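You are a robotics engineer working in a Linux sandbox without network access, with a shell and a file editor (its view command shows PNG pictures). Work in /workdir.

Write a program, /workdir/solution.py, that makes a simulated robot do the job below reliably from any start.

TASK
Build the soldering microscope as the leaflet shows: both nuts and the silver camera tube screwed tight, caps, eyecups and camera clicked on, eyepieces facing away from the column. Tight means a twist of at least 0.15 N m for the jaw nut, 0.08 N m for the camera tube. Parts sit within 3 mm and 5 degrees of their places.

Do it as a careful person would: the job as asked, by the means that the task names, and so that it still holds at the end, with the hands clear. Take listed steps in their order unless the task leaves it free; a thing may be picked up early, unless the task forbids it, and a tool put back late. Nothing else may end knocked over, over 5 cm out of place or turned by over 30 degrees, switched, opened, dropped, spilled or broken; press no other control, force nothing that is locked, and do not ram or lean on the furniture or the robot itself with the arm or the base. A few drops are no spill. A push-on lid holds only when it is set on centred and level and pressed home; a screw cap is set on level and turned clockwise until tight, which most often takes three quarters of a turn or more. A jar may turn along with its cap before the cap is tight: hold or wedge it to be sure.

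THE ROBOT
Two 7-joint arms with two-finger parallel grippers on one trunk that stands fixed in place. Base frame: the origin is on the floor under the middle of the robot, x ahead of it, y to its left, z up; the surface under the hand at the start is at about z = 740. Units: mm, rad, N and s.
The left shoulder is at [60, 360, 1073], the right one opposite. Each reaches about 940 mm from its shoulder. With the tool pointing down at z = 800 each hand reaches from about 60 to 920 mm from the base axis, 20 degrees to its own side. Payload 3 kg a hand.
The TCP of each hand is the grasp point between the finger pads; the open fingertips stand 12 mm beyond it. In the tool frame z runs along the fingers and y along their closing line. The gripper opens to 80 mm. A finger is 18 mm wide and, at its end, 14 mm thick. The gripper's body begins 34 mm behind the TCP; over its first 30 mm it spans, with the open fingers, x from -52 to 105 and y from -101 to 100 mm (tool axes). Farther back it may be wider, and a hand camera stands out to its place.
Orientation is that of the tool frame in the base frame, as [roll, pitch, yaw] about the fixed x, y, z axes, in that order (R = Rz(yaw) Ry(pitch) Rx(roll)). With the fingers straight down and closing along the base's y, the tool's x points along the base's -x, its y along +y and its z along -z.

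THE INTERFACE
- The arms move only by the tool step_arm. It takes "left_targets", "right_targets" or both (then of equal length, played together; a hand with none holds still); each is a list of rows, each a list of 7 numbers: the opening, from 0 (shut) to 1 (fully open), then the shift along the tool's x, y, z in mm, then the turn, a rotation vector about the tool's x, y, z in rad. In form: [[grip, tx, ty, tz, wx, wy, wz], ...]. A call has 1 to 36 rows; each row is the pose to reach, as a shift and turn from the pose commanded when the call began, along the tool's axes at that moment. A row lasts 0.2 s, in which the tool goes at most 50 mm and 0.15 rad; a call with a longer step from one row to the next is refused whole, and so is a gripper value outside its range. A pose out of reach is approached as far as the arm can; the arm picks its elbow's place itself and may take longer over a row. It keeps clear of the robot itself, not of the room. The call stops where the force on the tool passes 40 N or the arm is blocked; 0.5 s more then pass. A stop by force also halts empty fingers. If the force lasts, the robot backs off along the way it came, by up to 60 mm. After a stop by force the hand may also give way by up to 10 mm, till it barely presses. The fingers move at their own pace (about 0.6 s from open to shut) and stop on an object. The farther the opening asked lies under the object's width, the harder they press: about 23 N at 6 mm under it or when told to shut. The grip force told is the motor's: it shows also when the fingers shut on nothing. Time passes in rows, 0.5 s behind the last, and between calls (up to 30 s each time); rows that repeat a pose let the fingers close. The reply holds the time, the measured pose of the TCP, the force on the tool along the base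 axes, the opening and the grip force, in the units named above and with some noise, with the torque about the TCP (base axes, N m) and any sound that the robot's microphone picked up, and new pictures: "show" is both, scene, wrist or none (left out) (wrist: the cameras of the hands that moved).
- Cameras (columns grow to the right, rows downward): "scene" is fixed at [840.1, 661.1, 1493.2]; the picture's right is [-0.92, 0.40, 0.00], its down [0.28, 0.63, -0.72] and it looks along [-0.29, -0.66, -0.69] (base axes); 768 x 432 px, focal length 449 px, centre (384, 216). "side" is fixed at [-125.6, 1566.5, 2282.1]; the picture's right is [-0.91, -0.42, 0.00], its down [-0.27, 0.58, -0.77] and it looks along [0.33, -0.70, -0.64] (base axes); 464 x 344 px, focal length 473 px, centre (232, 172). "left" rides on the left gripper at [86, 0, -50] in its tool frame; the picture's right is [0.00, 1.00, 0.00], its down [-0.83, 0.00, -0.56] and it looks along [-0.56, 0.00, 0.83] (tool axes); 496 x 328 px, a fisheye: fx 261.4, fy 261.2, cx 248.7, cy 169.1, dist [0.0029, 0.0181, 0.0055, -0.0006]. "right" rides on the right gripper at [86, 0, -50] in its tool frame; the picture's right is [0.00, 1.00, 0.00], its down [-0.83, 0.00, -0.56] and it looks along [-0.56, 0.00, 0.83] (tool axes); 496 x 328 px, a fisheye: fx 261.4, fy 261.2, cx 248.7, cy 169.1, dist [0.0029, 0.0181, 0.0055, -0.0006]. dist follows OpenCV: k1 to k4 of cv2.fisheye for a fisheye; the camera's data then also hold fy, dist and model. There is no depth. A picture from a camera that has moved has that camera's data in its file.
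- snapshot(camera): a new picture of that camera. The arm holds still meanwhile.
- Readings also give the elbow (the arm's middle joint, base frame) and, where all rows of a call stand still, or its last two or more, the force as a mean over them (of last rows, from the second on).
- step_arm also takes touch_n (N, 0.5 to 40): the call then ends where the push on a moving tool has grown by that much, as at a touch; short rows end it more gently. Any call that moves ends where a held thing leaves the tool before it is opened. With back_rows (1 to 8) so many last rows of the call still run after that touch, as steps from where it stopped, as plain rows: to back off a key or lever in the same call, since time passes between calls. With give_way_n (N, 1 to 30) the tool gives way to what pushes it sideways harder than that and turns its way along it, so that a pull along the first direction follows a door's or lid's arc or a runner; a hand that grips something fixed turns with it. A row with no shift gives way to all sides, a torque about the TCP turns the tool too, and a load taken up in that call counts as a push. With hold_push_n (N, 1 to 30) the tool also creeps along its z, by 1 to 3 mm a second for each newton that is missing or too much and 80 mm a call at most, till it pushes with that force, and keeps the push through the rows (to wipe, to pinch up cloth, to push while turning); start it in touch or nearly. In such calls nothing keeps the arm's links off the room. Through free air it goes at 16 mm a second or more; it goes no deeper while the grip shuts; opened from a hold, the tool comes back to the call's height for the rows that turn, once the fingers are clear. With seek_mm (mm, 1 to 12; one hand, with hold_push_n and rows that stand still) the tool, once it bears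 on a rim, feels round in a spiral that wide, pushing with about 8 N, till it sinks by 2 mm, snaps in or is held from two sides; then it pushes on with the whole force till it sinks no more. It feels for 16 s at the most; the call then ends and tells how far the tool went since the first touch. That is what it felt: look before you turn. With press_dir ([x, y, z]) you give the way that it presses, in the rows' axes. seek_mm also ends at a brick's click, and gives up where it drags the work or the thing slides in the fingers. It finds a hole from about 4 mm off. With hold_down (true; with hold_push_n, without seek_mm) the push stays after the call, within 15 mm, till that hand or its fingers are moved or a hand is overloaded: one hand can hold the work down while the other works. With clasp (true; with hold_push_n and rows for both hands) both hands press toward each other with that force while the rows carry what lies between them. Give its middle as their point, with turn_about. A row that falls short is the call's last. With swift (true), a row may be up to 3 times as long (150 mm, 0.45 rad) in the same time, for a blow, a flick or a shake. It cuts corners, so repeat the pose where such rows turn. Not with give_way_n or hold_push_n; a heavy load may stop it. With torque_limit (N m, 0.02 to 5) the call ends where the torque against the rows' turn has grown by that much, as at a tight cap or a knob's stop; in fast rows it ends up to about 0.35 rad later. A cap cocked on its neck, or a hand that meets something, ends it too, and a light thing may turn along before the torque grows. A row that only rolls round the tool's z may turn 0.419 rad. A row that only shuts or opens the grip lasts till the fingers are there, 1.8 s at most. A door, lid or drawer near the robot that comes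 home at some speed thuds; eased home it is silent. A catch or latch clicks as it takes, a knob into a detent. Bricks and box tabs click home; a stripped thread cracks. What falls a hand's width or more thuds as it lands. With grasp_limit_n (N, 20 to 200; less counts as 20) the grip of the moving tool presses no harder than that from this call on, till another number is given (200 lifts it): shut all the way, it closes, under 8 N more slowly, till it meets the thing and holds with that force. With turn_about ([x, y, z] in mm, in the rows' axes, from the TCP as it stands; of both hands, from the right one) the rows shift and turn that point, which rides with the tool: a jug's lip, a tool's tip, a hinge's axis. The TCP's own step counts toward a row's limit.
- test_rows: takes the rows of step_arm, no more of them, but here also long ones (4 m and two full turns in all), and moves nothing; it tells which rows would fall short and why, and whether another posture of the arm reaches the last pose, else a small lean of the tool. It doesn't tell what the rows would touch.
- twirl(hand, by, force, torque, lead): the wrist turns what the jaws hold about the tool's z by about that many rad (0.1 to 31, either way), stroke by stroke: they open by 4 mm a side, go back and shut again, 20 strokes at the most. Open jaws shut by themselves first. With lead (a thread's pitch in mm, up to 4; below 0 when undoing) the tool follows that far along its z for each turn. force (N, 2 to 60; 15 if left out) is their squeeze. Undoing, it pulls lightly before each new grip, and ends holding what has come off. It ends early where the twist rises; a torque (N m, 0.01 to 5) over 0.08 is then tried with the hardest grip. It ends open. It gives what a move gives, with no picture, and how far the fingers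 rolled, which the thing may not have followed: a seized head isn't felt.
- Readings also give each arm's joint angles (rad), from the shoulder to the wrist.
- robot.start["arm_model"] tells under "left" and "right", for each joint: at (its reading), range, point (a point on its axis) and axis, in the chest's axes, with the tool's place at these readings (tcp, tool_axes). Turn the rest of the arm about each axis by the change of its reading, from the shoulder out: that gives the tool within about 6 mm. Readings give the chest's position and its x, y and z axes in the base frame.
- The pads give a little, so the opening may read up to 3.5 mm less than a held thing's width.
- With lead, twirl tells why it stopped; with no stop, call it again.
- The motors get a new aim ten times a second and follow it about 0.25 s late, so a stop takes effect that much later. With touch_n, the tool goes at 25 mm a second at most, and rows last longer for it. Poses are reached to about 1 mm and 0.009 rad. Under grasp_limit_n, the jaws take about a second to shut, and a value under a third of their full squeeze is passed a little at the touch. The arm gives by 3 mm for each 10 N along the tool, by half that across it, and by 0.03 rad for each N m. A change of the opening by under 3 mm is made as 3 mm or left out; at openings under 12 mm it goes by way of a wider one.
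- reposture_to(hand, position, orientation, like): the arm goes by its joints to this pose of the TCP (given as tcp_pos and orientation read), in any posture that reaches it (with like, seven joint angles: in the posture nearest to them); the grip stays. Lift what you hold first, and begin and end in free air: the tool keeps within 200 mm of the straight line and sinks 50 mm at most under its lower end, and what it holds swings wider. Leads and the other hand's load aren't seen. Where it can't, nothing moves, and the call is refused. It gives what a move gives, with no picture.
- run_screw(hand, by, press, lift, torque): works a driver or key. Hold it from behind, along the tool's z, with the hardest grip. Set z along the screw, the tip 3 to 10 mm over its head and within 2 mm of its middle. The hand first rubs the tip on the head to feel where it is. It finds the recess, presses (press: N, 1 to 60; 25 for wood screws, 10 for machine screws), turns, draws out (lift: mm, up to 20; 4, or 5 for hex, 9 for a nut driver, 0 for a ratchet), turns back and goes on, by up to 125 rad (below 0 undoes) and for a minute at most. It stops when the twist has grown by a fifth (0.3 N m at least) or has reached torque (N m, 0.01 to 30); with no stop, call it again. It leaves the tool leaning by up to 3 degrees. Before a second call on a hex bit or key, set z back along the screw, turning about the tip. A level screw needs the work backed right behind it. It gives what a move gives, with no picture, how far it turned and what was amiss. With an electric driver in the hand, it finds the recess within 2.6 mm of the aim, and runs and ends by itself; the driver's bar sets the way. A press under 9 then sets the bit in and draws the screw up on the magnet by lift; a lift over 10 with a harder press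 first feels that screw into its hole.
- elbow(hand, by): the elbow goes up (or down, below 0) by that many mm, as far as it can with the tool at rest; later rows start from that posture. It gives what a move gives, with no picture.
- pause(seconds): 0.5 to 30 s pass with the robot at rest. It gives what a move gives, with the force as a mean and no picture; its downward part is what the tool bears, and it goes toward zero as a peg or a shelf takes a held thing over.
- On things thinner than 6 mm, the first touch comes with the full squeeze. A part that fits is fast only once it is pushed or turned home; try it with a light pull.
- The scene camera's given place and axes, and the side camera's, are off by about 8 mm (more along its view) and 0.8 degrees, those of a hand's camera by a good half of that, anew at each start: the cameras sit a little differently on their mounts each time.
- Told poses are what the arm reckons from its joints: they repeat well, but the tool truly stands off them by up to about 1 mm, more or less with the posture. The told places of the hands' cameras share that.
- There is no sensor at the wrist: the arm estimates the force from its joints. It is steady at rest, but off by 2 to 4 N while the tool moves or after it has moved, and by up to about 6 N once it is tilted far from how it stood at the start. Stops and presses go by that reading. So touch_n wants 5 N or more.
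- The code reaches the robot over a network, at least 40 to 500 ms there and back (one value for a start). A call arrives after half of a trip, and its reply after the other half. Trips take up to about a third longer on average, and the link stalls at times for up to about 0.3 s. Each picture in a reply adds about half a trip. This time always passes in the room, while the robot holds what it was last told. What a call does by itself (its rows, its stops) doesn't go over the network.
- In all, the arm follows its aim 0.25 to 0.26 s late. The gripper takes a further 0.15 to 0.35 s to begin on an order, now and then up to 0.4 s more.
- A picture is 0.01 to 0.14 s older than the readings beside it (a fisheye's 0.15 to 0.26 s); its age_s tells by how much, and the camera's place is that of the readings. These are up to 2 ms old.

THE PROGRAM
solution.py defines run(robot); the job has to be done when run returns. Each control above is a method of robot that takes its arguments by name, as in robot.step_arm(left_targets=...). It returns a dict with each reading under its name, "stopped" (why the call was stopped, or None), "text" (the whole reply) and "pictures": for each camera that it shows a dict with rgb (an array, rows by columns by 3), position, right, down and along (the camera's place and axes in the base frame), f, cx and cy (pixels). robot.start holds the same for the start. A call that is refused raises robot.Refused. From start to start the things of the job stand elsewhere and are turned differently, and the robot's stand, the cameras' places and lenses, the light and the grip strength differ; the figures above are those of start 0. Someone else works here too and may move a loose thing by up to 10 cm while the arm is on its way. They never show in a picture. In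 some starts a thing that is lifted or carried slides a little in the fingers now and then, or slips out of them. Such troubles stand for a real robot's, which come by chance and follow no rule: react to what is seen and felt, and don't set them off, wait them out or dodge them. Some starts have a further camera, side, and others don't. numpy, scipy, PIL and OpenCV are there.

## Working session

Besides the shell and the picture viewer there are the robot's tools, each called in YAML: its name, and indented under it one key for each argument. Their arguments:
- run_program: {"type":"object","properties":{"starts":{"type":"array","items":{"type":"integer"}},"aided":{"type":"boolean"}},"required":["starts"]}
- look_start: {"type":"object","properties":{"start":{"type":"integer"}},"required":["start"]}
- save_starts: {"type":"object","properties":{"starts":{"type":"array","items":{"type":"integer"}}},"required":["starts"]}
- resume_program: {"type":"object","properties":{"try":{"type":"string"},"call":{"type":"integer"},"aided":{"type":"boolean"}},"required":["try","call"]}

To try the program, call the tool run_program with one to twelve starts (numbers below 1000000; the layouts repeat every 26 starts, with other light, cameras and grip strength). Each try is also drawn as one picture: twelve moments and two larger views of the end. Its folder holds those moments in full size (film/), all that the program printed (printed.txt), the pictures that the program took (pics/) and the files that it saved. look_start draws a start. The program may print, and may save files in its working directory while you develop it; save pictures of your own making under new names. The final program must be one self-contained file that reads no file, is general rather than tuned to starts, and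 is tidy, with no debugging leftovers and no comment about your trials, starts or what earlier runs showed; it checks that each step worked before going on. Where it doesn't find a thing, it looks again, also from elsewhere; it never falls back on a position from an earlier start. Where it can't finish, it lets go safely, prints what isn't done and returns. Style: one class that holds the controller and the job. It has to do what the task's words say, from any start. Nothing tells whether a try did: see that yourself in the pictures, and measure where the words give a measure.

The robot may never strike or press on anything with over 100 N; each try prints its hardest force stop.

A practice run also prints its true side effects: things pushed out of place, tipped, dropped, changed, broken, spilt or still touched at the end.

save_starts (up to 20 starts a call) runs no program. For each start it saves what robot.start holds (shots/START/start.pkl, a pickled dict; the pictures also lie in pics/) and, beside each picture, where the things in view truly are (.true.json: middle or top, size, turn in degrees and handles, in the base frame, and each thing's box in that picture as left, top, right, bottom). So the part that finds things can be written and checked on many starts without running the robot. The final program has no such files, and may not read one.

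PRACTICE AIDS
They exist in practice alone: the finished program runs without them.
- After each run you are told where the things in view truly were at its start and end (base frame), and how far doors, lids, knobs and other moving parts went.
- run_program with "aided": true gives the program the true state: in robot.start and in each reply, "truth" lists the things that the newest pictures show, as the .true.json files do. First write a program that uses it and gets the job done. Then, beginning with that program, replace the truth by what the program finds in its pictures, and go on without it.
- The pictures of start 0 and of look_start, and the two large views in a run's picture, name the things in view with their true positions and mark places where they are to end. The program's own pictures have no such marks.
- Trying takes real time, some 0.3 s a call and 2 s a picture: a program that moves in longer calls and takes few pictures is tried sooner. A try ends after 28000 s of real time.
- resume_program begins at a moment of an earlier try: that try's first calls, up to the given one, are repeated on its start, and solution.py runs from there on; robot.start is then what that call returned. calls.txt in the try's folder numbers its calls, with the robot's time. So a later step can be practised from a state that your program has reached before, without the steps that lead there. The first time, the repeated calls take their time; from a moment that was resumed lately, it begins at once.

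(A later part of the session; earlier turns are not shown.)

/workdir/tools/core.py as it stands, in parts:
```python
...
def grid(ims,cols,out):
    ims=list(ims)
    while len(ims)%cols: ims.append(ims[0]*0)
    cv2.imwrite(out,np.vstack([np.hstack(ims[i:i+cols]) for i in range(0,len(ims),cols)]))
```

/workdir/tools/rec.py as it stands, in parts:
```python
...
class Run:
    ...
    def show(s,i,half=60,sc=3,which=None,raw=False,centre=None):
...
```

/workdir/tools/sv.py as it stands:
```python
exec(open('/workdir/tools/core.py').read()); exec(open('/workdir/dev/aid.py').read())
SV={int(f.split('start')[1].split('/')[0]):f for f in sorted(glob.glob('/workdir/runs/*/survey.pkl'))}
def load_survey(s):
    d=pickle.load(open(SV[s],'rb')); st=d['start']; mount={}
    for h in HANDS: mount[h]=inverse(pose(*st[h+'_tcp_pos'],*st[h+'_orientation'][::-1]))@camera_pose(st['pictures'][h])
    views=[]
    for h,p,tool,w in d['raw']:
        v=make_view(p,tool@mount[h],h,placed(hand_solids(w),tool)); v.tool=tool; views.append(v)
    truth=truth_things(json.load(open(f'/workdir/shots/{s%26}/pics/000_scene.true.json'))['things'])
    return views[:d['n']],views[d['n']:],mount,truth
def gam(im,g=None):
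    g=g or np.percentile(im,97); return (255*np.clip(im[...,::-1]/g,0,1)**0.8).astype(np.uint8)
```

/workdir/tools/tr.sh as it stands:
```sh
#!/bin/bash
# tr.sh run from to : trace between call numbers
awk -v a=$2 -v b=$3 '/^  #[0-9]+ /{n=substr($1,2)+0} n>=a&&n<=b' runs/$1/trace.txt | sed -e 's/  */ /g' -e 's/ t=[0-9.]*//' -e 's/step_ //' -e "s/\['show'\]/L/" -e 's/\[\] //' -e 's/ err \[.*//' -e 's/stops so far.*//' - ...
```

```bash
cd /workdir; grep -E "^  #(567|568|476|475|474|231|230) " runs/031_start17/trace.txt | cut -c1-520; grep -h "seek_mm" runs/031*/trace.txt runs/028*/trace.txt | sed 's/.*t=[0-9.]* //' | cut -c1-330; sed -n '/^ *567/,+2p' runs/031_start17/calls.txt | cut -c1-400
```

```text
  #230 step_ l [] p=[473.7 -12.1 807.1] F=[1.6 0.7 0.2] Tz=-0.11 w=23.1 g=28.5 t=486.4 
  #231 step_ l [] p=[474.1 -12.5 807.5] F=[0.9 1.1 0.3] Tz=0.01 w=34.1 g=0.1 t=487.4 stops so far: 1, the hardest at 40 N | stopped in row 1 (left hand): the force on the tool passed its limit at 40 N (the readings are from after the stop); the commanded pose is now the measured one
  #474 step_ l ['touch_n'] p=[582.3  35.9 991.7] F=[ 1.4 -0.9  0.8] Tz=0.08 w=19.9 g=29.3 t=966.4 stops so far: 1, the hardest at 40 N | stopped in row 7 (left hand): touch
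  #475 step_ l ['hold_push_n', 'press_dir', 'seek_mm'] p=[580.1  35.5 990.9] F=[ 0.3 -1.4  7.7] Tz=-0.13 w=19.9 g=28.6 t=983.6 the left tool went since the first touch: [-2.2, 0.0, -0.7] | stops so far: 1, the hardest at 40 N
  #476 step_ l [] p=[580.1  35.4 991. ] F=[ 1.1 -1.7  3.4] Tz=-0.05 w=19.9 g=29.1 t=984.6 stops so far: 1, the hardest at 40 N
  #567 step_ l ['touch_n'] p=[ 585.    36.3 1014.8] F=[ 0.2 -1.1 -1.4] Tz=0.06 w=39.9 g=28.9 t=1154.7 stops so far: 1, the hardest at 40 N | stopped in row 5 (left hand): touch
  #568 step_ l ['hold_push_n', 'press_dir', 'seek_mm'] p=[ 581.5   36.2 1003.6] F=[-1.2 -1.3 -0.9] Tz=0.1 w=39.9 g=29.2 t=1163.6 the left tool went since the first touch: [-3.4, -0.3, -11.1] | stops so far: 1, the hardest at 40 N | stopped in row 5 (left hand): it sank and bears again, or is held from two sides; the commanded pose is now the measured one
the right tool went since the first touch: [-0.5, 2.6, -0.2]
the right tool went since the first touch: [-0.3, 2.2, -0.2] | stops so far: 1, the hardest at 42 N
the right tool went since the first touch: [-1.9, 1.7, 0.0] | stops so far: 2, the hardest at 42 N
the left tool went since the first touch: [-1.8, -0.3, 0.1] | stopped in row 5 (left hand): it sank and bears again, or is held from two sides; the commanded pose is now the measured one
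the left tool went since the first touch: [-2.2, 0.0, -0.7] | stops so far: 1, the hardest at 40 N
the left tool went since the first touch: [0.1, 2.1, -0.6] | stops so far: 1, the hardest at 40 N
the left tool went since the first touch: [-3.4, -0.3, -11.1] | stops so far: 1, the hardest at 40 N | stopped in row 5 (left hand): it sank and bears again, or is held from two sides; the commanded pose is now the measured one
the left tool went since the first touch: [-1.8, 0.6, -0.1] | stopped in row 5 (left hand): it sank and bears again, or is held from two sides; the commanded pose is now the measured one
the left tool went since the first touch: [-1.6, 0.1, -0.1]
the right tool went since the first touch: [0.3, 0.4, -1.2]
the left tool went since the first touch: [0.2, 0.8, -0.9] | heard: snap | stopped in row 5 (left hand): it sank and bears again, or is held from two sides; the commanded pose is now the measured one
the right tool went since the first touch: [3.5, -2.1, -5.1] | stopped in row 5 (right hand): it sank and bears again, or is held from two sides; the commanded pose is now the measured one
the left tool went since the first touch: [0.1, 2.3, -0.6]
the left tool went since the first touch: [-2.3, 0.1, -10.5] | stopped in row 5 (left hand): it sank and bears again, or is held from two sides; the commanded pose is now the measured one
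the left tool went since the first touch: [-1.2, 0.8, -0.7]
the left tool went since the first touch: [-2.5, -0.1, 0.1] | stopped in row 5 (left hand): it sank and bears again, or is held from two sides; the commanded pose is now the measured one
the left tool went since the first touch: [-1.8, -0.8, -0.1]
the left tool went since the first touch: [-2.7, 1.1, 0.1] | stopped in row 5 (left hand): it sank and bears again, or is held from two sides; the commanded pose is now the measured one
the left tool went since the first touch: [-2.5, 0.6, 0.1] | stopped in row 5 (left hand): it sank and bears again, or is held from two sides; the commanded pose is now the measured one
the left tool went since the first touch: [0.3, -1.4, 0.0]
the left tool went since the first touch: [-2.1, -0.9, 0.0]
the left tool went since the first touch: [-1.4, -0.1, 0.0]
the left tool went since the first touch: [-2.7, 0.9, 0.1] | stopped in row 5 (left hand): it sank and bears again, or is held from two sides; the commanded pose is now the measured one
the left tool went since the first touch: [-1.5, -1.2, 0.0]
the left tool went since the first touch: [-1.0, -1.4, 0.1]
the left tool went since the first touch: [-0.7, -0.6, 0.1]
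the left tool went since the first touch: [-2.8, 0.3, 0.1] | stopped in row 5 (left hand): it sank and bears again, or is held from two sides; the commanded pose is now the measured one
the left tool went since the first touch: [0.5, -1.0, 0.2]
the left tool went since the first touch: [-1.9, -0.1, 0.0]
the left tool went since the first touch: [0.2, -1.2, 0.1]
the left tool went since the first touch: [-2.4, -0.4, 0.0]
the left tool went since the first touch: [-2.2, -1.1, -0.1]
the left tool went since the first touch: [-2.5, -0.5, 0.1] | stopped in row 5 (left hand): it sank and bears again, or is held from two sides; the commanded pose is now the measured one
the left tool went since the first touch: [-0.3, 0.3, -7.2] | stopped in row 5 (left hand): it sank and bears again, or is held from two sides; the commanded pose is now the measured one
the left tool went since the first touch: [-1.4, 0.2, -14.4] | stopped in row 5 (left hand): it sank and bears again, or is held from two sides; the commanded pose is now the measured one
the left tool went since the first touch: [-0.4, -1.4, -15.4] | stopped in row 5 (left hand): it sank and bears again, or is held from two sides; the commanded pose is now the measured one
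the left tool went since the first touch: [-0.3, 0.2, -10.7] | stopped in row 5 (left hand): it sank and bears again, or is held from two sides; the commanded pose is now the measured one
the left tool went since the first touch: [-0.5, -1.7, -0.1]

the left tool went since the first touch: [-0.5, 1.8, 0.0] | stopped in row 5 (left hand): it sank and bears again, or is held from two sides; the commanded pose is now the measured one
the right tool went since the first touch: [-0.2, -1.9, -0.4]
567 1154.7 s step_arm
568 1163.6 s step_arm
569 1164.6 s step_arm
```

```bash
cd /workdir; tools/tr.sh 031_start17 455 497 150 | grep -v "gauge" | tail -42; tools/tr.sh 031_start24 455 475 150 | grep -v gauge
```

```text
 #464 l p=[562.7 233.5 941.9] F=[-1.1 0.2 -2.1] Tz=-0.18 w=19.9 g=29.3 
 #465 l p=[562.7 234.3 998.4] F=[ 0.6 0.5 -4. ] Tz=-0.25 w=19.9 g=29.1 
 #466 l L p=[562.7 234.2 998.2] F=[ 0.4 0.4 -3.9] Tz=-0.23 w=19.9 g=29.4 
 #467 repos l p=[ 584.2 35.5 1043.8] F=[-0.2 0.6 -3.5] Tz=-0.14 w=19.9 g=29.1 
 #468 l L p=[ 583.3 34.7 1042.9] F=[ 0.1 0.6 -3.1] Tz=-0.05 w=19.9 g=29.0 
 #469 l L p=[ 613.3 89.9 1043.4] F=[-1. -0.7 -3.2] Tz=0.0 w=19.9 g=28.7 
 #470 l L p=[ 614. -19.8 1043.2] F=[ 1.1 -1.3 -2.6] Tz=0.0 w=19.9 g=28.9 
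 #471 l p=[ 583.4 34.7 1042.1] F=[ 0.6 -1. -0.7] Tz=0.16 w=19.9 g=29.2 
 [108] locate_work base sup 0.58 seen 265 move [-0.48 0.97 -1.03 0.01 0.02 0.2 ]
 [109] insert base sup 0.61 seen 266 move [ 0.11 0.02 -0.12 0.05 0.24 0.04]
 #472 l L p=[ 582.9 35.4 1004.7] F=[ 0.5 -0.9 -2.1] Tz=0.04 w=19.9 g=29.0 
 #473 l p=[583. 35.3 996.2] F=[ 0.9 -0.9 -0.3] Tz=0.11 w=19.9 g=29.4 
 #474 l ['touch_n'] p=[582.3 35.9 991.7] F=[ 1.4 -0.9 0.8] Tz=0.08 w=19.9 g=29.3 
 #475 l ['hold_push_n', 'press_dir', 'seek_mm'] p=[580.1 35.5 990.9] F=[ 0.3 -1.4 7.7] Tz=-0.13 w=19.9 g=28.6 the left tool went since the first touch
 #476 l p=[580.1 35.4 991. ] F=[ 1.1 -1.7 3.4] Tz=-0.05 w=19.9 g=29.1 
* inserted False [-0.66 -0.67 48.14 -0.21 -0.56 -0.01] []
 #477 l p=[ 579.5 36. 1004.3] F=[ 0.9 0.1 -3.5] Tz=-0.25 w=19.9 g=28.8 
 #478 l p=[ 580.3 36.2 1040.4] F=[ 0.7 -1.1 -2.5] Tz=-0.07 w=19.9 g=29.2 
 #479 l L p=[ 580.2 36.2 1040.5] F=[ 0.4 -0.7 -2.1] Tz=-0.03 w=19.9 g=29.2 
 #480 l L p=[ 609.3 91.5 1040.9] F=[-0.2 0.1 -2. ] Tz=0.01 w=19.9 g=28.7 
 #481 l L p=[ 610.5 -18.3 1040.1] F=[ 0.1 0.3 -1.6] Tz=-0.07 w=19.9 g=28.9 
 #482 l p=[ 580.1 37. 1040.7] F=[ 1.3 -1.8 -1.7] Tz=-0.06 w=19.9 g=28.9 
 [116] locate_work base sup 0.59 seen 267 move [ 0.08 0.42 -0.31 0.01 0.01 -0.01]
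 [117] insert base sup 0.60 seen 266 move [ 0.07 -0.01 -0.03 0.05 0.15 0.01]
 #483 l L p=[ 582.3 36.7 1002.5] F=[-0.5 -0.4 -2.6] Tz=-0.08 w=19.9 g=29.0 
 #484 l p=[582.3 36.7 993.5] F=[-1.2 -0.5 -0.7] Tz=0.1 w=19.9 g=29.2 
 #485 l ['touch_n'] p=[583.4 35.9 991.3] F=[-1. -0.5 -0.2] Tz=0.05 w=19.9 g=29.4 
 #486 l ['hold_push_n', 'press_dir', 'seek_mm'] p=[583.3 38.2 990.7] F=[-1.6 -2.4 6.7] Tz=-0.06 w=19.9 g=29.0 the left tool went since the first touch
 #487 l p=[583. 38.6 990.7] F=[ 0.8 -2.8 2.3] Tz=-0.03 w=19.9 g=29.1 
* inserted False [ 0.55 2.23 48.22 -0.23 -0.19 -0.16] []
 #488 l p=[ 582.9 39.5 1002.6] F=[ 0.2 -0.5 -3.5] Tz=-0.15 w=19.9 g=28.3 
 #489 l p=[ 582.9 39.1 1040.3] F=[ 1.4 -0.4 -2.9] Tz=-0.05 w=19.9 g=28.9 
 #490 l L p=[ 583. 38.9 1040.9] F=[ 1.3 -0.6 -2.5] Tz=-0.15 w=19.9 g=28.5 
 #491 l L p=[ 612.9 94.2 1041.1] F=[ 0.3 0. -0.8] Tz=0.01 w=19.9 g=29.4 
 #492 l L p=[ 613.7 -16.4 1039.7] F=[-0.3 -0.4 -1.6] Tz=-0.09 w=19.9 g=29.3 
 #493 l p=[ 582.8 39.7 1040.1] F=[ 0.8 -2. -0.9] Tz=-0.1 w=19.9 g=29.5 
 [124] locate_work base sup 0.59 seen 269 move [ 0.12 -0.46 -0.14 -0. 0.01 0.03]
 [125] insert base sup 0.60 seen 269 move [ 0.05 -0. -0.02 -0.03 0.14 -0.01]
 #494 l L p=[ 582.8 35.7 1000.8] F=[ 0.9 0.1 -1.6] Tz=-0.02 w=19.9 g=28.9 
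 #495 l p=[582.9 35.9 992.4] F=[-0.3 -0.3 -1.3] Tz=0.02 w=19.9 g=28.8 
 #496 l ['touch_n'] p=[582.4 34.8 983.3] F=[-0.2 -0.3 -0.8] Tz=0.09 w=19.9 g=28.9 
 #497 l ['touch_n'] p=[581.8 35.3 949.6] F=[ 0.6 -2.4 -0.6] Tz=0.06 w=19.9 g=28.6 
 #455 repos l p=[ 630.4 48.2 1043.2] F=[-0.1 0.5 -1.2] Tz=-0.15 w=20.0 g=35.3 
 #456 l L p=[ 630.8 48.4 1043.1] F=[-0.2 0.5 -0.9] Tz=-0.04 w=20.0 g=35.5 
 #457 l L p=[ 574.4 21.9 1042.5] F=[-0.4 0. -1. ] Tz=0.03 w=20.0 g=34.7 
 #458 l L p=[ 684.2 16.2 1042.8] F=[-0.5 -0.9 -1.2] Tz=-0.3 w=20.0 g=34.9 
 #459 l p=[ 630.4 48.6 1042.8] F=[ 0.8 -0.5 0.2] Tz=-0.14 w=20.0 g=35.3 
 [107] locate_work base sup 0.71 seen 367 move [-0.39 -0.1 -0.75 -0. -0. 0.62]
 [108] insert base sup 0.71 seen 367 move [-0. -0.01 -0.09 0.02 -0.02 0.02]
 #460 l L p=[ 630.8 50.1 1004.4] F=[ 0.5 0. -0.5] Tz=-0.18 w=20.0 g=35.3 
 #461 l p=[630.7 49.7 995.3] F=[ 0.6 1. -0.3] Tz=-0.1 w=20.0 g=34.7 
 #462 l ['touch_n'] p=[631.4 49.6 992.1] F=[0.6 1. 1.5] Tz=-0.14 w=20.0 g=34.7 stopped in row 7 (left hand): touch
 #463 l ['hold_push_n', 'press_dir', 'seek_mm'] p=[630.9 51.7 991.7] F=[-0.8 -1.5 7.4] Tz=-0.05 w=20.0 g=34.7 the left tool went since the first touch
 #464 l p=[630.9 52.6 991.4] F=[-0.9 -0.1 4.1] Tz=0.07 w=20.0 g=34.6 
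* inserted False [-0.48 -0.1 49.24 -0.03 -0.75 -0.3 ] []
 #465 l p=[ 631.4 53. 1004.2] F=[-0.5 1.1 -2.2] Tz=-0.27 w=20.0 g=35.2 
 #466 l p=[ 630.6 52.8 1040.8] F=[-1.1 0.2 -1.6] Tz=-0.14 w=20.0 g=35.0 
 #467 l L p=[ 630.7 52.7 1040.6] F=[-0.8 0.3 -1.9] Tz=-0.19 w=20.0 g=34.8 
 #468 l L p=[ 574.1 24.6 1040.7] F=[ 1.8 1. -2. ] Tz=-0.14 w=20.0 g=35.1 
 #469 l L p=[ 684.1 20.5 1039.8] F=[-1. -0.3 -1.2] Tz=-0.09 w=20.0 g=35.1 
 #470 l p=[ 630.8 52.7 1040.6] F=[-0.1 -1.3 -0.1] Tz=-0.19 w=20.0 g=34.6 
 [115] locate_work base sup 0.71 seen 371 move [-0.23 0.08 0.13 0.01 -0. -0.05]
 [116] insert base sup 0.71 seen 371 move [-0.02 -0.01 -0.02 0.03 -0.04 0. ]
 #471 l L p=[ 630.2 50.5 1002. ] F=[-0.4 0. -0.1] Tz=-0.26 w=20.0 g=34.5 
 #472 l p=[630.3 50.8 993.6] F=[ 0.1 -0.1 0. ] Tz=-0.03 w=20.0 g=35.1 
 #473 l ['touch_n'] p=[631.7 49.7 983.9] F=[0.4 1.6 0. ] Tz=-0.17 w=20.0 g=35.1 
 #474 l ['touch_n'] p=[631.5 50.2 949.9] F=[0.7 0.5 0.7] Tz=-0.26 w=20.0 g=34.7 
 #475 l ['touch_n'] p=[631.5 50.3 941.9] F=[0.9 0.1 2.3] Tz=-0.03 w=20.0 g=35.6 stopped in row 8 (left hand): touch
```

```bash
cd /workdir; tools/tr.sh 031_start1 786 829 210 | grep -v "^ \[.*gauge" | cut -c1-200 | awk 'NR<=46'; python tools/held.py 031_start1_ 2>/dev/null
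```

```text
 #786 r p=[ 532.7 60.7 1038.4] F=[0.1 0. 1.2] Tz=0.01 w=38.9 g=0.0 
 [242] locate_head head+tube sup 0.06 seen 1335 move [-0.56 -0.86 -0.08 0.75 -0.27 11. ]
 [243] locate_head head+tube sup 0.06 seen 1346 move [ 0.1 -1.4 -0.45 0.65 0.01 10.62]
 [244] locate_head head+tube sup 0.06 seen 1336 move [ 0.34 0.04 -0.35 0.12 -0.07 -5.87]
 [245] locate_head head+tube sup 0.06 seen 1353 move [-0.07 0.38 -0.5 0.11 0.02 -9.46]
 [246] locate_head head+tube sup 0.05 seen 1410 move [-0.45 -0.62 0.15 0.53 -0.14 2.84]
 [247] locate_head head+tube sup 0.05 seen 1397 move [ 0.14 -0.13 0.08 0.62 0.03 -8.53]
 [248] locate_head head+tube sup 0.05 seen 1398 move [-0.45 0.8 0.55 -0.42 -0.1 8.85]
 [249] locate_head head+tube sup 0.32 seen 1397 move [ 0.12 -0.13 -0.26 0.31 -0.03 11.64]
 [250] locate_head head+tube sup 0.32 seen 1398 move [ 0.13 -0.13 -0.25 0.31 -0. -0.3 ]
 [251] locate_head head+tube sup 0.32 seen 1401 move [ 0.14 -0.12 -0.25 0.31 0.03 -12.23]
 [252] locate_head head+tube sup 0.04 seen 1334 move [ 0.05 -0.31 0.03 0.21 -0.09 -1.69]
 [253] locate_head head+tube sup 0.04 seen 1355 move [ 0.64 1.04 -0.33 -0.3 0.2 -5.59]
* head error 0.3
== before camera call 786 clock 1519.2 cpu 191
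* pick camera [ 562.89 -438.03 739.77] right 0 [ 0. 0. 27.] 0.0 0.1 0.0
 #787 repos r p=[ 532.2 60.5 1169.9] F=[ 0.9 -0.3 1.2] Tz=0.05 w=38.9 g=0.1 
 #788 repos r p=[ 563.4 -436.6 837.5] F=[-0.8 -0.9 0.1] Tz=0.16 w=38.9 g=0.0 
 #789 r L p=[ 563.1 -437.9 837.2] F=[-0.7 -0.3 0.5] Tz=0.07 w=54.0 g=0.0 
 [254] pick camera sup 0.60 seen 174 move [ 0.54 0.15 0.07 -0. -0. 0. ]
 #790 r L p=[ 563.3 -437.7 791.6] F=[-1.4 1.3 -0.7] Tz=0.15 w=54.0 g=0.1 
 [255] pick camera sup 0.51 seen 239 move [ 0.18 0.89 0.56 0. -0. 0. ]
 [256] pick camera sup 0.54 seen 414 move [-0.18 -0.43 -0.07 -0. -0. 0. ]
 #791 r ['touch_n'] p=[ 563.6 -437.8 767.4] F=[-0.5 -0.4 1.4] Tz=0.09 w=54.0 g=0.1 
 #792 r p=[ 563.6 -437.9 767.4] F=[-0.8 -0.7 1.2] Tz=0.12 w=43.7 g=32.3 
 #793 r p=[ 563.2 -437.6 782.7] F=[ 0.1 -0.3 1.3] Tz=0.02 w=44.6 g=0.1 
 #794 r p=[ 563.2 -437.3 836.7] F=[ 2.1 -0.6 -0.6] Tz=0.03 w=43.0 g=31.3 
 #795 r L p=[ 563.2 -437.2 836.8] F=[ 0.8 0.1 -0.2] Tz=-0.01 w=43.0 g=32.5 
 #796 repos r p=[ 616.4 20.5 1108.2] F=[ 0.3 -2.3 -1. ] Tz=0.09 w=43.0 g=31.8 
 #797 r L p=[ 616.4 20.6 1107.9] F=[-0.1 -1.5 -1.1] Tz=0.09 w=43.0 g=31.4 
 #798 r L p=[ 586.1 96.2 1107.2] F=[ 1. -0.8 -0.3] Tz=0.04 w=43.0 g=31.5 
 #799 r L p=[ 656.4 69.5 1109. ] F=[-0.1 0.6 -1.1] Tz=0.12 w=43.0 g=31.9 
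 #800 r p=[ 616.1 20.9 1108.6] F=[-0.4 -0.7 -0.5] Tz=0.07 w=43.0 g=31.7 
 [263] locate_work head+tube sup 0.41 seen 917 move [ 0.45 0.23 -0.2 -0.02 -0.19 0.03]
 [264] insert tube sup 0.38 seen 268 move [-0.01 -0.01 0.03 0.03 0.02 0. ]
 #801 r L p=[ 617.5 20.6 1070.1] F=[-0.3 0.5 -1.5] Tz=0.06 w=43.0 g=31.2 
 #802 r p=[ 617.4 21.4 1067.6] F=[-2. -0.8 9.2] Tz=0.14 w=43.0 g=31.7 
 #803 r ['touch_n'] p=[ 618.1 21.7 1066.5] F=[ 0.9 -2.6 -2.5] Tz=0.13 w=43.0 g=32.2 heard: snap | stopped in row 5 (right hand): touch
 #804 r ['hold_push_n', 'press_dir', 'seek_mm'] p=[ 617.1 23.5 1066.2] F=[ 0.2 -2. 6.8] Tz=0.1 w=43.0 g=32.0 the right tool went since the first touch: [-0.5, 2.6, -0.2]
 #805 r p=[ 617.5 23.6 1066.3] F=[ 0.1 -1.8 3.9] Tz=0.02 w=43.0 g=31.9 
* inserted False [ 2.41 1.24 14.99 -0.1 0.04 -0.14] ['heard: snap']
 #806 r p=[ 616.3 24.6 1076.1] F=[ 0.7 -1.7 -7.3] Tz=-0.12 w=43.0 g=32.0 
 #807 r p=[ 615.6 25.3 1105. ] F=[ 0.9 0.2 -8. ] Tz=0.13 w=43.0 g=32.5 
 #808 r L p=[ 615.9 25.4 1105.2] F=[ 0.6 -0.7 -7.4] Tz=0.16 w=43.0 g=31.2 
 #809 r L p=[ 618.2 87.8 1105. ] F=[ 0.2 -0.7 -6.4] Tz=0.06 w=43.0 g=31.4 
 #810 r L p=[ 655.8 74. 1105.8] F=[-0.2 1. -6.6] Tz=0.03 w=43.0 g=31.7 
```

View /workdir/runs/031_start1/film.png

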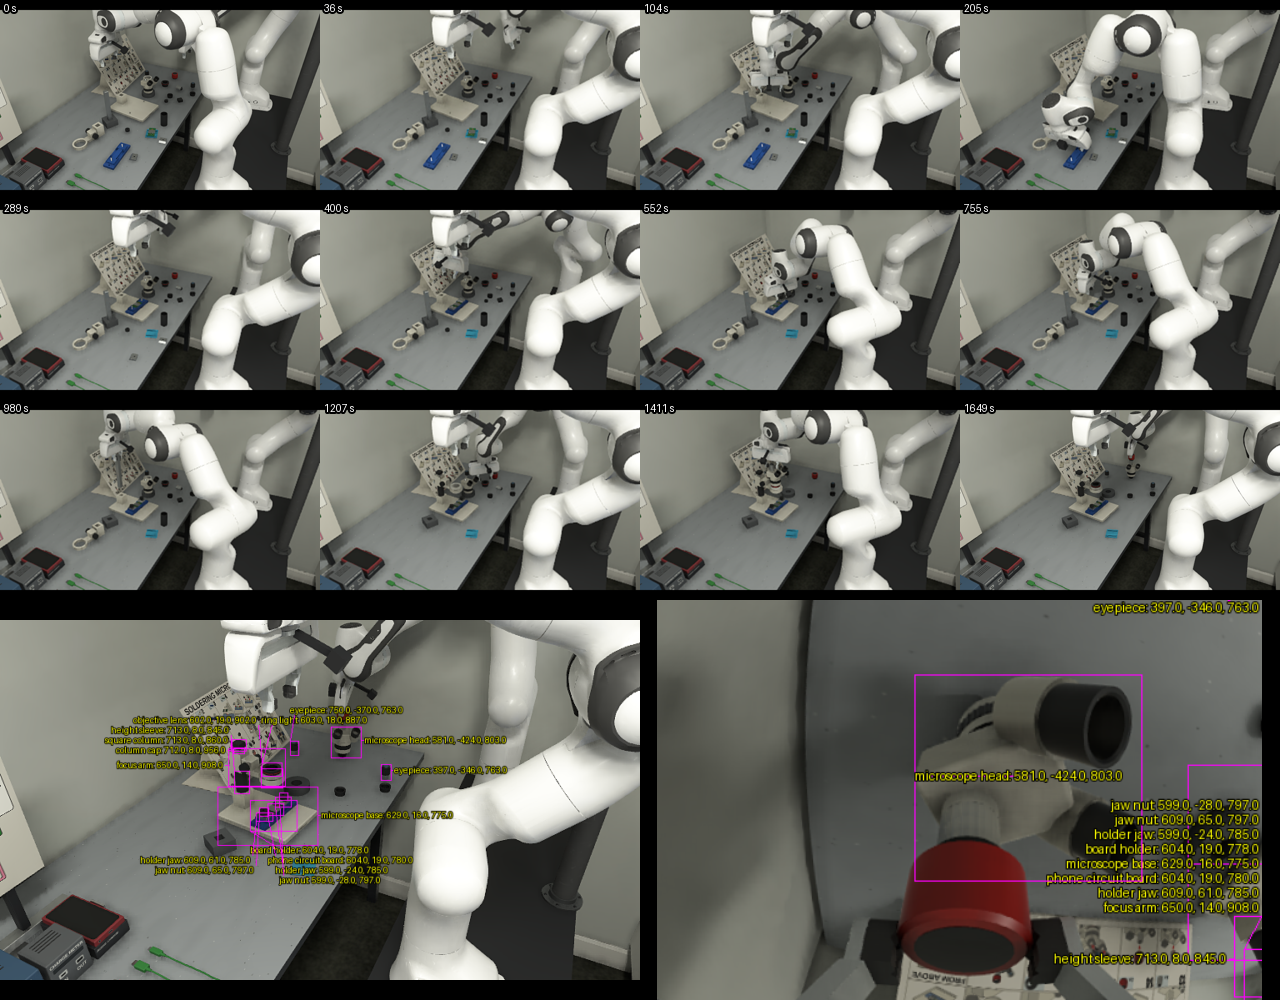

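```bash
cd /workdir; export OMP_NUM_THREADS=1 OPENBLAS_NUM_THREADS=1; grep -A3 -E "^  #(795|800|801) " runs/031_start1/trace.txt | grep gauge | cut -c1-90; tools/tr.sh 031_start13 878 903 150 | head -50; grep -h "pick cup" runs/031*/trace.txt
```

```text
  [257] gauge camera sup 0.13 seen 191 move [-0.01  0.03  0.05 -0.03 -0.03 -0.  ] err [0.1
  [258] gauge camera sup 0.13 seen 178 move [-0.95  0.08  0.47  0.06  3.58 -0.  ] err [0.4
  [259] gauge camera sup 0.17 seen 196 move [-1.18  0.03  3.13 -0.04  3.74  0.  ] err [0.4
  [260] gauge camera sup 0.14 seen 573 move [0.02 0.12 0.08 0.01 0.56 0.  ] err [0.16 0.21
  [261] gauge camera sup 0.18 seen 395 move [-1.85  0.09 -1.5  -0.04  8.19  0.  ] err [0.3
  [262] gauge camera sup 0.18 seen 356 move [-2.22  0.16  0.19  0.02 11.26 -0.01] err [0.3
  [265] gauge camera sup 0.15 seen 197 move [ 0.    0.07  0.03 -0.01  0.33  0.  ] err [0.1
  [266] gauge camera sup 0.19 seen 199 move [-0.99  0.06  2.66 -0.09  4.39  0.  ] err [0.3
  [267] gauge camera sup 0.19 seen 198 move [-1.25  0.07  3.67  0.    6.66 -0.  ] err [0.3
 #878 l p=[466.7 -64.6 757.9] F=[ 3.2 -1.4 -1.5] Tz=-0.02 w=26.6 g=3.1 
 #879 l p=[466.2 -64.5 772.3] F=[ 1.9 -0.5 -1.9] Tz=-0.13 w=26.6 g=2.6 
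 #880 l p=[467. -64.5 826.8] F=[ 1.9 -3.3 -1.4] Tz=0.12 w=26.6 g=3.4 
 #881 l L p=[467. -64.6 826.6] F=[ 1.8 -3.3 -1.1] Tz=0.13 w=26.6 g=3.1 
 [326] gauge cup sup 0.23 seen 98 move [-0.01 0.12 -0.02 -0.06 0.55 0.02]
 [327] gauge cup sup 0.24 seen 98 move [ 0.16 0.1 -0.2 -0.08 0.81 0.02]
 [328] gauge cup sup 0.24 seen 100 move [ 0.23 0.08 -0.26 -0.08 0.85 0.02]
 #882 repos l p=[466.4 -64.8 989.9] F=[ 1.7 -1.8 -2.4] Tz=-0.14 w=26.6 g=2.6 
 #883 repos l p=[ 466.4 -64.8 1170.2] F=[ 4.3 -1.5 -0.1] Tz=0.04 w=26.6 g=2.7 
 #884 repos l p=[ 513.7 -79.5 1084.8] F=[ 1.6 -0.3 -0.8] Tz=-0.03 w=26.6 g=2.4 
 #885 l L p=[ 513.6 -79.4 1085. ] F=[ 1.9 -0.5 -0.6] Tz=-0.03 w=26.6 g=2.9 
 #886 l L p=[ 471.7 -112.6 1050.8] F=[ 4. -1.6 -1. ] Tz=-0.05 w=26.6 g=3.2 
 #887 l L p=[ 520.8 -159.6 1083.1] F=[ 2.7 0.4 -0.9] Tz=-0.27 w=26.6 g=3.0 
 #888 l p=[ 513.7 -78.8 1084.7] F=[ 1.2 -2.9 -0.5] Tz=0.04 w=26.6 g=3.0 
 [329] gauge cup sup 0.25 seen 280 move [ 0.01 -0.19 -0. -0.02 0.47 0.01]
 [330] gauge cup sup 0.24 seen 283 move [-0.14 -0.06 0.06 0.04 0.65 -0.01]
 [331] gauge cup sup 0.31 seen 323 move [-11.83 0.21 10.26 -0.17 -12.07 -0.03]
 [332] locate_work head+eyepiece sup 0.62 seen 395 move [-0.56 -0.53 0.52 0.09 -0.24 -0.32]
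 [333] insert eyepiece sup 0.77 seen 252 move [-0.02 0.01 0.06 -0. -0.09 0. ]
 #889 l L p=[ 535.6 -67.6 1067.6] F=[ 0.8 -1.1 -1.5] Tz=-0.07 w=26.6 g=2.8 
 [334] gauge cup sup 0.32 seen 94 move [ 0.03 0.04 0.01 -0.05 -0.03 -0. ]
 [335] gauge cup sup 0.31 seen 100 move [ 0.13 0.06 0.14 -0.04 -0.28 -0.01]
 [336] gauge cup sup 0.23 seen 137 move [ -2.84 -0.09 8.4 0.03 -11.85 0.02]
 #890 l p=[ 540.3 -67.3 1060.5] F=[ 0.2 -0.5 -0.8] Tz=-0.03 w=26.6 g=3.6 
 #891 l ['touch_n'] p=[ 548.7 -65.1 1050.3] F=[ 0.8 -0.7 0.6] Tz=-0.1 w=26.6 g=3.0 
 #892 l p=[ 548.6 -65.2 1050.2] F=[ 1.1 -0.8 0.2] Tz=-0.11 w=26.6 g=2.9 
 #893 l ['hold_push_n', 'press_dir'] p=[ 557.3 -65. 1040.3] F=[ 1.1 -0.2 4.4] Tz=-0.17 w=34.7 g=41.9 
 #894 l p=[ 557.5 -65. 1040.4] F=[ 1.6 -0.3 3.2] Tz=-0.16 w=34.7 g=41.9 
 #895 l ['hold_push_n', 'press_dir'] p=[ 563.4 -65.8 1034.7] F=[-2.7 0.4 14.4] Tz=-0.21 w=34.7 g=42.0 
 #896 l p=[ 563.6 -64.2 1033.5] F=[ 0.6 -0.6 8.4] Tz=-0.21 w=34.7 g=42.0 
 #897 l ['hold_push_n', 'press_dir'] p=[ 570.8 -64.2 1027.3] F=[-6.8 5.8 24.5] Tz=0.24 w=34.4 g=41.6 
 #898 l p=[ 569.2 -63. 1024.9] F=[1.7 0.4 5.2] Tz=-0.04 w=34.4 g=41.9 
 #899 l ['hold_push_n', 'press_dir'] p=[ 574.9 -63.6 1023.1] F=[-9. 3.5 25.7] Tz=0.39 w=34.4 g=41.5 
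 #900 l p=[ 574.4 -62. 1021.6] F=[-1. 3.2 14.2] Tz=0.15 w=34.4 g=41.9 
* inserted True [ -3.68 2.31 -41.71 -0.08 0.68 0.46] []
 #901 l p=[ 574.3 -61. 1022.3] F=[ 2.7 -0.1 -0.5] Tz=-0.2 w=46.5 g=0.1 
 #902 l p=[ 566.4 -62.5 1026.4] F=[ 2.9 -0.4 -0.3] Tz=-0.19 w=46.5 g=0.0 
 #903 l p=[ 523.3 -67. 1084.8] F=[ 3.1 -1.9 -1.8] Tz=-0.08 w=46.5 g=0.0 
* pick cup [466.94 -65.   740.11] left -15 [ 0.  0. 17.] 0.0 0.4 0.1
  [323] pick cup sup 0.56 seen 128 move [-0.02  0.34  0.64  0.    0.    0.  ] err [0.43 0.33 0.39]
  [324] pick cup sup 0.54 seen 153 move [ 0.1   0.11  0.11 -0.    0.   -0.  ] err [0.38 0.31 0.3 ]
  [325] pick cup sup 0.56 seen 281 move [-0.1  -0.03  0.06  0.    0.   -0.  ] err [0.32 0.27 0.28]
* pick cup [ 652.19 -315.79  739.88] right 0 [ 0.  0. 15.] 0.0 0.3 0.1
  [322] pick cup sup 0.53 seen 102 move [ 0.4   0.28  0.43 -0.    0.   -0.  ] err [0.46 0.33 0.47]
  [323] pick cup sup 0.46 seen 153 move [ 0.03 -0.1   0.13 -0.   -0.    0.  ] err [0.4  0.31 0.34]
  [324] pick cup sup 0.49 seen 258 move [ 0.08  0.02  0.09 -0.   -0.   -0.  ] err [0.33 0.27 0.32]
* pick cup [ 476.93 -178.57  739.6 ] right 0 [ 0.  0. 15.] 0.0 0.4 0.1
  [338] pick cup sup 0.55 seen 103 move [0.29 0.71 0.48 0.   0.   0.  ] err [0.45 0.33 0.47]
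  [339] pick cup sup 0.50 seen 153 move [ 0.08 -0.33  0.33  0.    0.    0.  ] err [0.39 0.31 0.34]
  [340] pick cup sup 0.53 seen 259 move [0.12 0.15 0.11 0.   0.   0.  ] err [0.33 0.27 0.32]
* pick cup [ 457.08 -177.71  739.67] right 0 [ 0.  0. 15.] 0.0 0.4 0.1
  [296] pick cup sup 0.56 seen 108 move [ 0.16  1.01  0.23 -0.   -0.    0.  ] err [0.46 0.34 0.46]
  [297] pick cup sup 0.49 seen 151 move [-0.43  0.09  0.25 -0.   -0.    0.  ] err [0.4  0.31 0.33]
  [298] pick cup sup 0.52 seen 262 move [ 0.12 -0.06  0.04 -0.    0.    0.  ] err [0.33 0.27 0.31]
* pick cup [ 457.11 -176.5   740.04] right 0 [ 0.  0. 15.] 0.0 0.3 0.1
  [299] pick cup sup 0.56 seen 108 move [-0.3   0.03  0.17  0.    0.    0.  ] err [0.36 0.44 0.46]
  [300] pick cup sup 0.52 seen 151 move [ 0.06  0.17  0.23  0.   -0.   -0.  ] err [0.33 0.39 0.33]
  [301] pick cup sup 0.54 seen 261 move [-0.08 -0.16  0.03  0.    0.   -0.  ] err [0.29 0.32 0.31]
* pick cup [ 409.84 -331.4   739.61] right 15 [ 0.  0. 17.] 0.0 0.6 0.1
  [315] pick cup sup 0.56 seen 91 move [-0.9   0.56  0.42  0.   -0.    0.  ] err [0.44 0.35 0.52]
  [316] pick cup sup 0.48 seen 132 move [ 0.09 -0.16  0.36  0.   -0.    0.  ] err [0.4  0.32 0.38]
  [317] pick cup sup 0.52 seen 224 move [-0.21  0.01  0.16  0.   -0.    0.  ] err [0.33 0.28 0.35]
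* pick cup [ 603.46 -315.01  739.62] left 52 [ 0.  0. 20.] 0.0 3.8 1.0
  [317] pick cup sup 0.51 seen 87 move [0.12 1.76 0.29 0.   0.   0.  ] err [0.34 0.34 0.54]
  [318] pick cup sup 0.46 seen 125 move [-0.27 -0.11  0.45  0.    0.    0.  ] err [0.31 0.31 0.39]
  [319] pick cup sup 0.48 seen 217 move [0.12 0.03 0.12 0.   0.   0.  ] err [0.27 0.28 0.36]
* pick cup [ 810.38 -181.02  739.86] right 0 [ 0.  0. 15.] 0.0 0.5 0.4
  [333] pick cup sup 0.51 seen 112 move [ 0.04  1.25  0.43  0.   -0.    0.  ] err [0.43 0.36 0.45]
  [334] pick cup sup 0.43 seen 155 move [ 0.04 -0.12  0.22  0.    0.    0.  ] err [0.38 0.33 0.33]
  [335] pick cup sup 0.47 seen 267 move [-0.11  0.01  0.07  0.    0.    0.  ] err [0.32 0.29 0.31]
* pick cup [ 566.81 -175.    740.  ] left 52 [ 0.  0. 20.] 0.0 2.6 3.6
  [342] pick cup sup 0.45 seen 88 move [-1.22  0.66  0.04  0.   -0.    0.  ] err [0.34 0.34 0.57]
  [343] pick cup sup 0.40 seen 126 move [-0.09  0.05  0.14  0.    0.   -0.  ] err [0.32 0.31 0.43]
  [344] pick cup sup 0.43 seen 216 move [ 0.04 -0.02  0.04  0.    0.   -0.  ] err [0.28 0.28 0.4 ]
* pick cup [ 428.69 -123.46  740.17] right 0 [ 0.  0. 15.] 0.0 0.3 0.1
  [323] pick cup sup 0.55 seen 113 move [-0.29  0.42  0.75  0.   -0.    0.  ] err [0.44 0.32 0.44]
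  [324] pick cup sup 0.48 seen 164 move [-0.34 -0.13  0.6   0.   -0.    0.  ] err [0.37 0.3  0.32]
  [325] pick cup sup 0.55 seen 336 move [-0.03  0.06  0.07  0.    0.    0.  ] err [0.3  0.27 0.29]
* pick cup [ 499.1  -293.45  739.86] right 0 [ 0.  0. 15.] 0.0 0.4 0.1
  [339] pick cup sup 0.54 seen 113 move [ 0.11  0.37  0.86 -0.   -0.    0.  ] err [0.44 0.33 0.44]
  [340] pick cup sup 0.50 seen 164 move [-0.32  0.01  0.48  0.    0.    0.  ] err [0.37 0.31 0.32]
  [341] pick cup sup 0.53 seen 278 move [-0.03  0.05  0.12  0.    0.    0.  ] err [0.32 0.27 0.3 ]
* pick cup [ 544.68 -251.57  739.59] right 0 [ 0.  0. 15.] 0.0 0.4 0.1
  [313] pick cup sup 0.55 seen 113 move [-0.09 -0.18  0.74  0.   -0.    0.  ] err [0.43 0.35 0.45]
  [314] pick cup sup 0.51 seen 157 move [-0.26 -0.01  0.58  0.   -0.    0.  ] err [0.38 0.32 0.33]
  [315] pick cup sup 0.54 seen 271 move [-0.09  0.1   0.12  0.    0.    0.  ] err [0.32 0.28 0.3 ]
```

```bash
cd /workdir; export OMP_NUM_THREADS=1 OPENBLAS_NUM_THREADS=1; cat > /tmp/t.py <<'E'
exec(open('/workdir/tools/rec.py').read())
r=Run('031_start13'); o=r.show(326,60,2.6,raw=True)+r.show(329,60,2.6,which=[0],raw=True)+r.show(331,60,2.6,which=[0,2])
r=Run('031_start1_'[:-1]) 
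import inspect; print(inspect.signature(grid))
grid(o,3,'/workdir/view/g.png') if 'out' not in str(inspect.signature(grid)).split(',')[1] else grid(o,'/workdir/view/g.png',3)
E
python /tmp/t.py
```

```text
(ims, cols, out)
```

View /workdir/view/g.png

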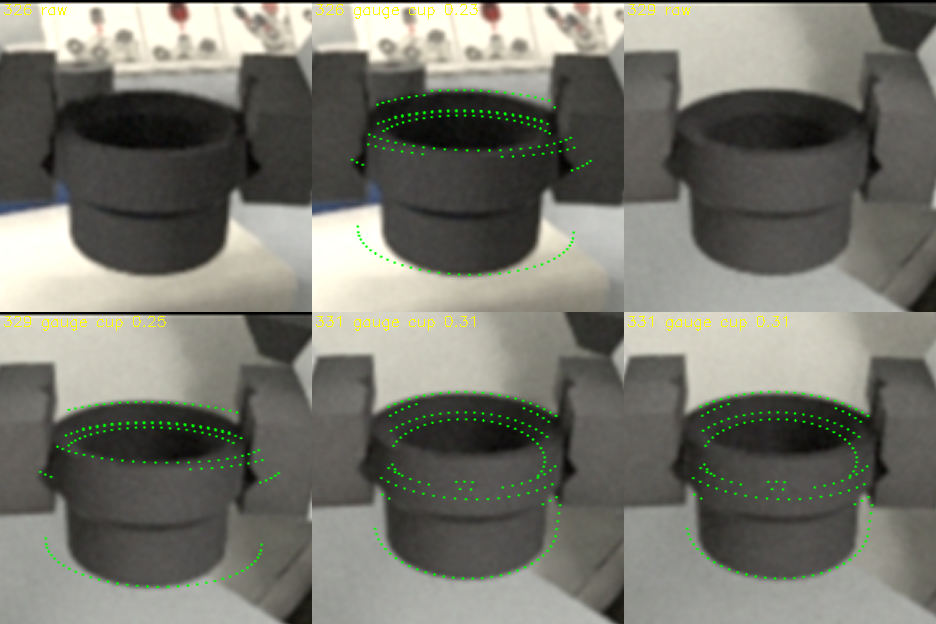

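```bash
cd /workdir; cat dev/c3_view.py; cat tools/dimfit.py | cut -c1-200
```

```text
# ---------------------------------------------------------------- pictures

def camera_pose(picture):
    return frame([picture["right"], picture["down"], picture["along"]], picture["position"])


def make_view(picture, T, hand=None, blockers=None):
    """A picture with its camera's pose, and the solids that rode with that camera."""
    rgb = np.asarray(picture["rgb"], np.float32)
    return SimpleNamespace(
        image=cv2.GaussianBlur(rgb, (0, 0), 0.6), T=T, hand=hand,
        blockers=join() if blockers is None else blockers,
        focal=np.array([picture["f"], picture.get("fy", picture["f"])], float),
        centre=np.array([picture["cx"], picture["cy"]], float), lens=picture.get("dist"))


def changed_view(view, blockers, move=np.eye(4)):
    """The view with more things in the way, and moved together with them."""
    out = SimpleNamespace(**vars(view))
    out.T, out.blockers = move @ view.T, placed(join(view.blockers, blockers), move)
    return out


def lens_gain(lens, angle):
    t = angle * angle
    return 1 + t * (lens[0] + t * (lens[1] + t * (lens[2] + t * lens[3])))


def project(view, points):
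    """The pixels at which points of the base frame appear."""
    q = (points - view.T[:3, 3]) @ view.T[:3, :3]
    if view.lens is None:
        scale = 1 / np.maximum(q[..., 2], 1e-3)
    else:
        radius = np.hypot(q[..., 0], q[..., 1]) + 1e-9
        angle = np.minimum(np.arctan2(radius, q[..., 2]), 1.5)
        scale = angle * lens_gain(view.lens, angle) / radius
    return q[..., :2] * scale[..., None] * view.focal + view.centre


def pixel_rays(view, pixels):
    """The directions in the base frame along which pixels look."""
    flat = (pixels - view.centre) / view.focal
    if view.lens is None:
        return unit(np.concatenate([flat, np.ones_like(flat[..., :1])], -1)) @ view.T[:3, :3].T
    radius = np.linalg.norm(flat, axis=-1, keepdims=True) + 1e-9
    angle = radius
    for _ in range(5):
        angle = radius / lens_gain(view.lens, angle)
    return np.concatenate([flat / radius * np.sin(angle), np.cos(angle)], -1) @ view.T[:3, :3].T


def in_picture(view, pixels, margin=3):
    size = np.array(view.image.shape[1::-1])
    return ((pixels > margin) & (pixels < size - 1 - margin)).all(-1)


def sample(image, pixels):
    flat = pixels.reshape(len(pixels), -1, 2).astype(np.float32)
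    values = cv2.remap(image, flat, None, cv2.INTER_LINEAR, borderMode=cv2.BORDER_REPLICATE)
    return values.reshape(pixels.shape[:-1] + image.shape[2:])


def visible_edges(view, solids, others, pitch=3.5):
    """The edge points that the view should show clearly, with the colour step across each."""
    eye = view.T[:3, 3]
    spacing = pitch * np.linalg.norm(solids["T"][:, :3, 3].mean(0) - eye) / view.focal[0]
    points, tangents, source = edge_points(solids, eye, spacing)
    scene = join(solids, others, view.blockers)
    pixels = project(view, points)
    way = project(view, points + 0.2 * tangents) - pixels
    far = np.linalg.norm(points - eye, axis=1)
    keep = in_picture(view, pixels, 5) & (np.linalg.norm(way, axis=1) > 0.06 * view.focal[0] / far)
    keep[keep] = cast(scene, eye, unit(points[keep] - eye))[0] > far[keep] - 1.0
    points, pixels, far, source, tangents = points[keep], pixels[keep], far[keep], source[keep], tangents[keep]
    across = unit(way[keep])[:, ::-1] * [1, -1]
    probes = pixels[:, None] + across[:, None] * np.array([-2.6, -0.5, 0.5, 2.6])[:, None]
    colour, vague, depth = shade(scene, eye, pixel_rays(view, probes.reshape(-1, 2)))
    colour, vague, depth = colour.reshape(-1, 4, 3), vague.reshape(-1, 4), depth.reshape(-1, 4)
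    steps = np.linalg.norm(np.diff(colour, axis=1), axis=2)
    unsure = vague[:, 1] | vague[:, 2]
    jump = abs(depth[:, 1] - depth[:, 2]) > 4
    contrast = np.where(unsure & (jump | (steps[:, 1] > 0.05)), np.maximum(steps[:, 1], 0.3), steps[:, 1])
    trust = np.clip(contrast / 0.6, 0, 1) * np.clip(1.3 - steps[:, ::2].max(1) / (contrast + 1e-6), 0, 1)
    trust = np.where(jump & (contrast < 0.15), 0.12, trust)
    trust *= np.where(jump | (points[:, 2] > TABLE_Z + 1.5), 1.0, 0.3)
    keep = (trust > 0.1) & (depth.min(1) > far - 25)
    step = unit(colour[:, 2] - colour[:, 1]) * (steps[:, 1] > np.where(unsure, 0.9, 0.3))[:, None]
    return SimpleNamespace(points=points[keep], pixels=pixels[keep], across=across[keep],
                           tangents=tangents[keep], step=step[keep], trust=trust[keep], source=source[keep])


def edge_strength(change, level, step):
    """How clearly a change of colour shows an expected step (of any kind, if that is zero)."""
    size = np.where(step.any(-1), dot(change, step), 0.8 * np.sqrt(dot(change, change)))
    return np.maximum(size, 0) / (0.05 * level + 3.0)


def find_edges(view, edges, reach):
    """Notes the four clearest colour steps across each edge point: their offsets and strengths."""
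    offsets = np.arange(-reach - 1, reach + 1.1, 0.5)
    along = edges.across[:, ::-1] * [1, -1]
    line = edges.pixels[:, None] + edges.across[:, None] * offsets[:, None]
    profile = sum(sample(view.image, line + k * along[:, None]) for k in (-1.1, 0, 1.1)) / 3
    level = profile.mean((1, 2))[:, None]
    strength = edge_strength(profile[:, 2:] - profile[:, :-2], level, edges.step[:, None])
    strength = ndimage.gaussian_filter1d(strength, 0.8, axis=1)
    before, mid, after = strength[:, :-2], strength[:, 1:-1], strength[:, 2:]
    peaks = np.where((mid > before) & (mid >= after), mid, 0)
    spot = offsets[2:-2] + 0.25 * (before - after) / np.minimum(before - 2 * mid + after, -1e-9)
    top = np.argsort(-peaks, axis=1)[:, :4]
    edges.strength = np.take_along_axis(peaks, top, 1)
    edges.offset = np.where(edges.strength > 0, np.take_along_axis(spot, top, 1), 99.0)


def edge_slopes(view, edges, points):
    """By how many pixels each point moves across its edge for a mm along each base axis."""
    pixels = project(view, points)
    return np.stack([dot(project(view, points + 0.1 * e) - pixels, edges.across) * 10 for e in np.eye(3)], 1)


def match_edges(view, edges, points, width):
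    """Each point's miss in pixels, and its weight."""
    misses = edges.offset - dot(project(view, points) - edges.pixels, edges.across)[:, None]
    clear = edges.strength ** 2 / (edges.strength ** 2 + 1)
    weights = clear * edges.strength / (edges.strength.max(1, keepdims=True) + 1e-6)
    weights = weights / (1 + (misses / width) ** 2) ** 2
    best = weights.argmax(1)[:, None]
    return np.take_along_axis(misses, best, 1)[:, 0], np.take_along_axis(weights, best, 1)[:, 0] * edges.trust
def dimfit(make,p0,sig,groups,widths=(2,1.2,0.8,0.8),posesig=(2,2,1,.02,.02,.03)):
    """groups: list of [T, views, scene(,posesig)]; fits dims p (dict) and one pose per group"""
    keys=list(sig); p=dict(p0); nk=len(keys)
    def pts(m,e):
        k=e.source[:,3].astype(int); sc=m['half'][k].copy(); b=e.source[:,4]>0; sc[b,:2]=m['bore'][k][b]
        return np.einsum('nij,nj->ni',m['T'][k,:3,:3],e.source[:,:3]*sc)+m['T'][k,:3,3]
    nv=sum(len(g[1]) for g in groups); n=nk+6*len(groups)+3*nv
    pri=np.r_[[sig[k] for k in keys],np.concatenate([g[3] if len(g)>3 else posesig for g in groups]),np.full(3*nv,0.3)]; x=np.zeros(n); T0=[g[0] for g in groups]
    for w in widths:
        obs=[]; j=0
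        for gi,g in enumerate(groups):
            for v in g[1]:
                v2=SimpleNamespace(**vars(v)); v2.T=shifted(v.T,x[nk+6*len(groups)+3*j:][:3]); v2.off=x[nk+6*len(groups)+3*j:][:3].copy()
                e=visible_edges(v2,placed(make(p),g[0]),g[2],2.5)
                if len(e.points)>4: find_edges(v2,e,int(2*w+1)); obs.append((gi,j,v2,e))
                j+=1
        for it in range(3):
            A=np.diag(pri**-2.); b=-x/pri**2; m=make(p); ms=[make({**p,k:p[k]+0.01}) for k in keys]; tot=seen=0
            for gi,j,v,e in obs:
                T=groups[gi][0]; at=nk+6*len(groups)+3*j; own=pts(m,e); P=apply(T,own)-(x[at:at+3]-v.off); miss,wt=match_edges(v,e,P,w); sl=edge_slopes(v,e,P)
                J=np.zeros((len(P),n)); J[:,:nk]=np.stack([dot((pts(q,e)-own)@T[:3,:3].T,sl)*100 for q in ms],1); J[:,nk+6*gi:][:,:6]=twist_slopes(T,P,sl); J[:,at:at+3]=-sl
                A+=J.T@(J*wt[:,None])/w**2; b+=J.T@(wt*miss)/w**2; tot+=wt.sum(); seen+=e.trust.sum()
            C=np.linalg.inv(A); x+=C@b
            for i,k in enumerate(keys): p[k]=p0[k]+x[i]
            for gi,g in enumerate(groups): g[0]=T0[gi]@from_twist(x[nk+6*gi:][:6])
    print('support',round(tot/seen,3),' '.join(f'{k}={p[k]:.2f}({np.sqrt(C[i,i]):.2f})' for i,k in enumerate(keys)))
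    return p
```

```bash
cd /workdir; export OMP_NUM_THREADS=1 OPENBLAS_NUM_THREADS=1; cat > /tmp/t.py <<'E'
exec(open('/workdir/tools/rec.py').read())
o=[]
r=Run('031_start13'); o+=r.show(324,50,3,raw=True)
r=Run('031_start21'); k=[i for i,x in enumerate(r.R) if x['who']=='put' and x['kind']=='cup']; print(k)
o+=r.show(k[0],50,3,raw=True,which=[0,1])
grid(o,3,'/workdir/view/g.png')
E
python /tmp/t.py
```

```text
[337, 353]
```

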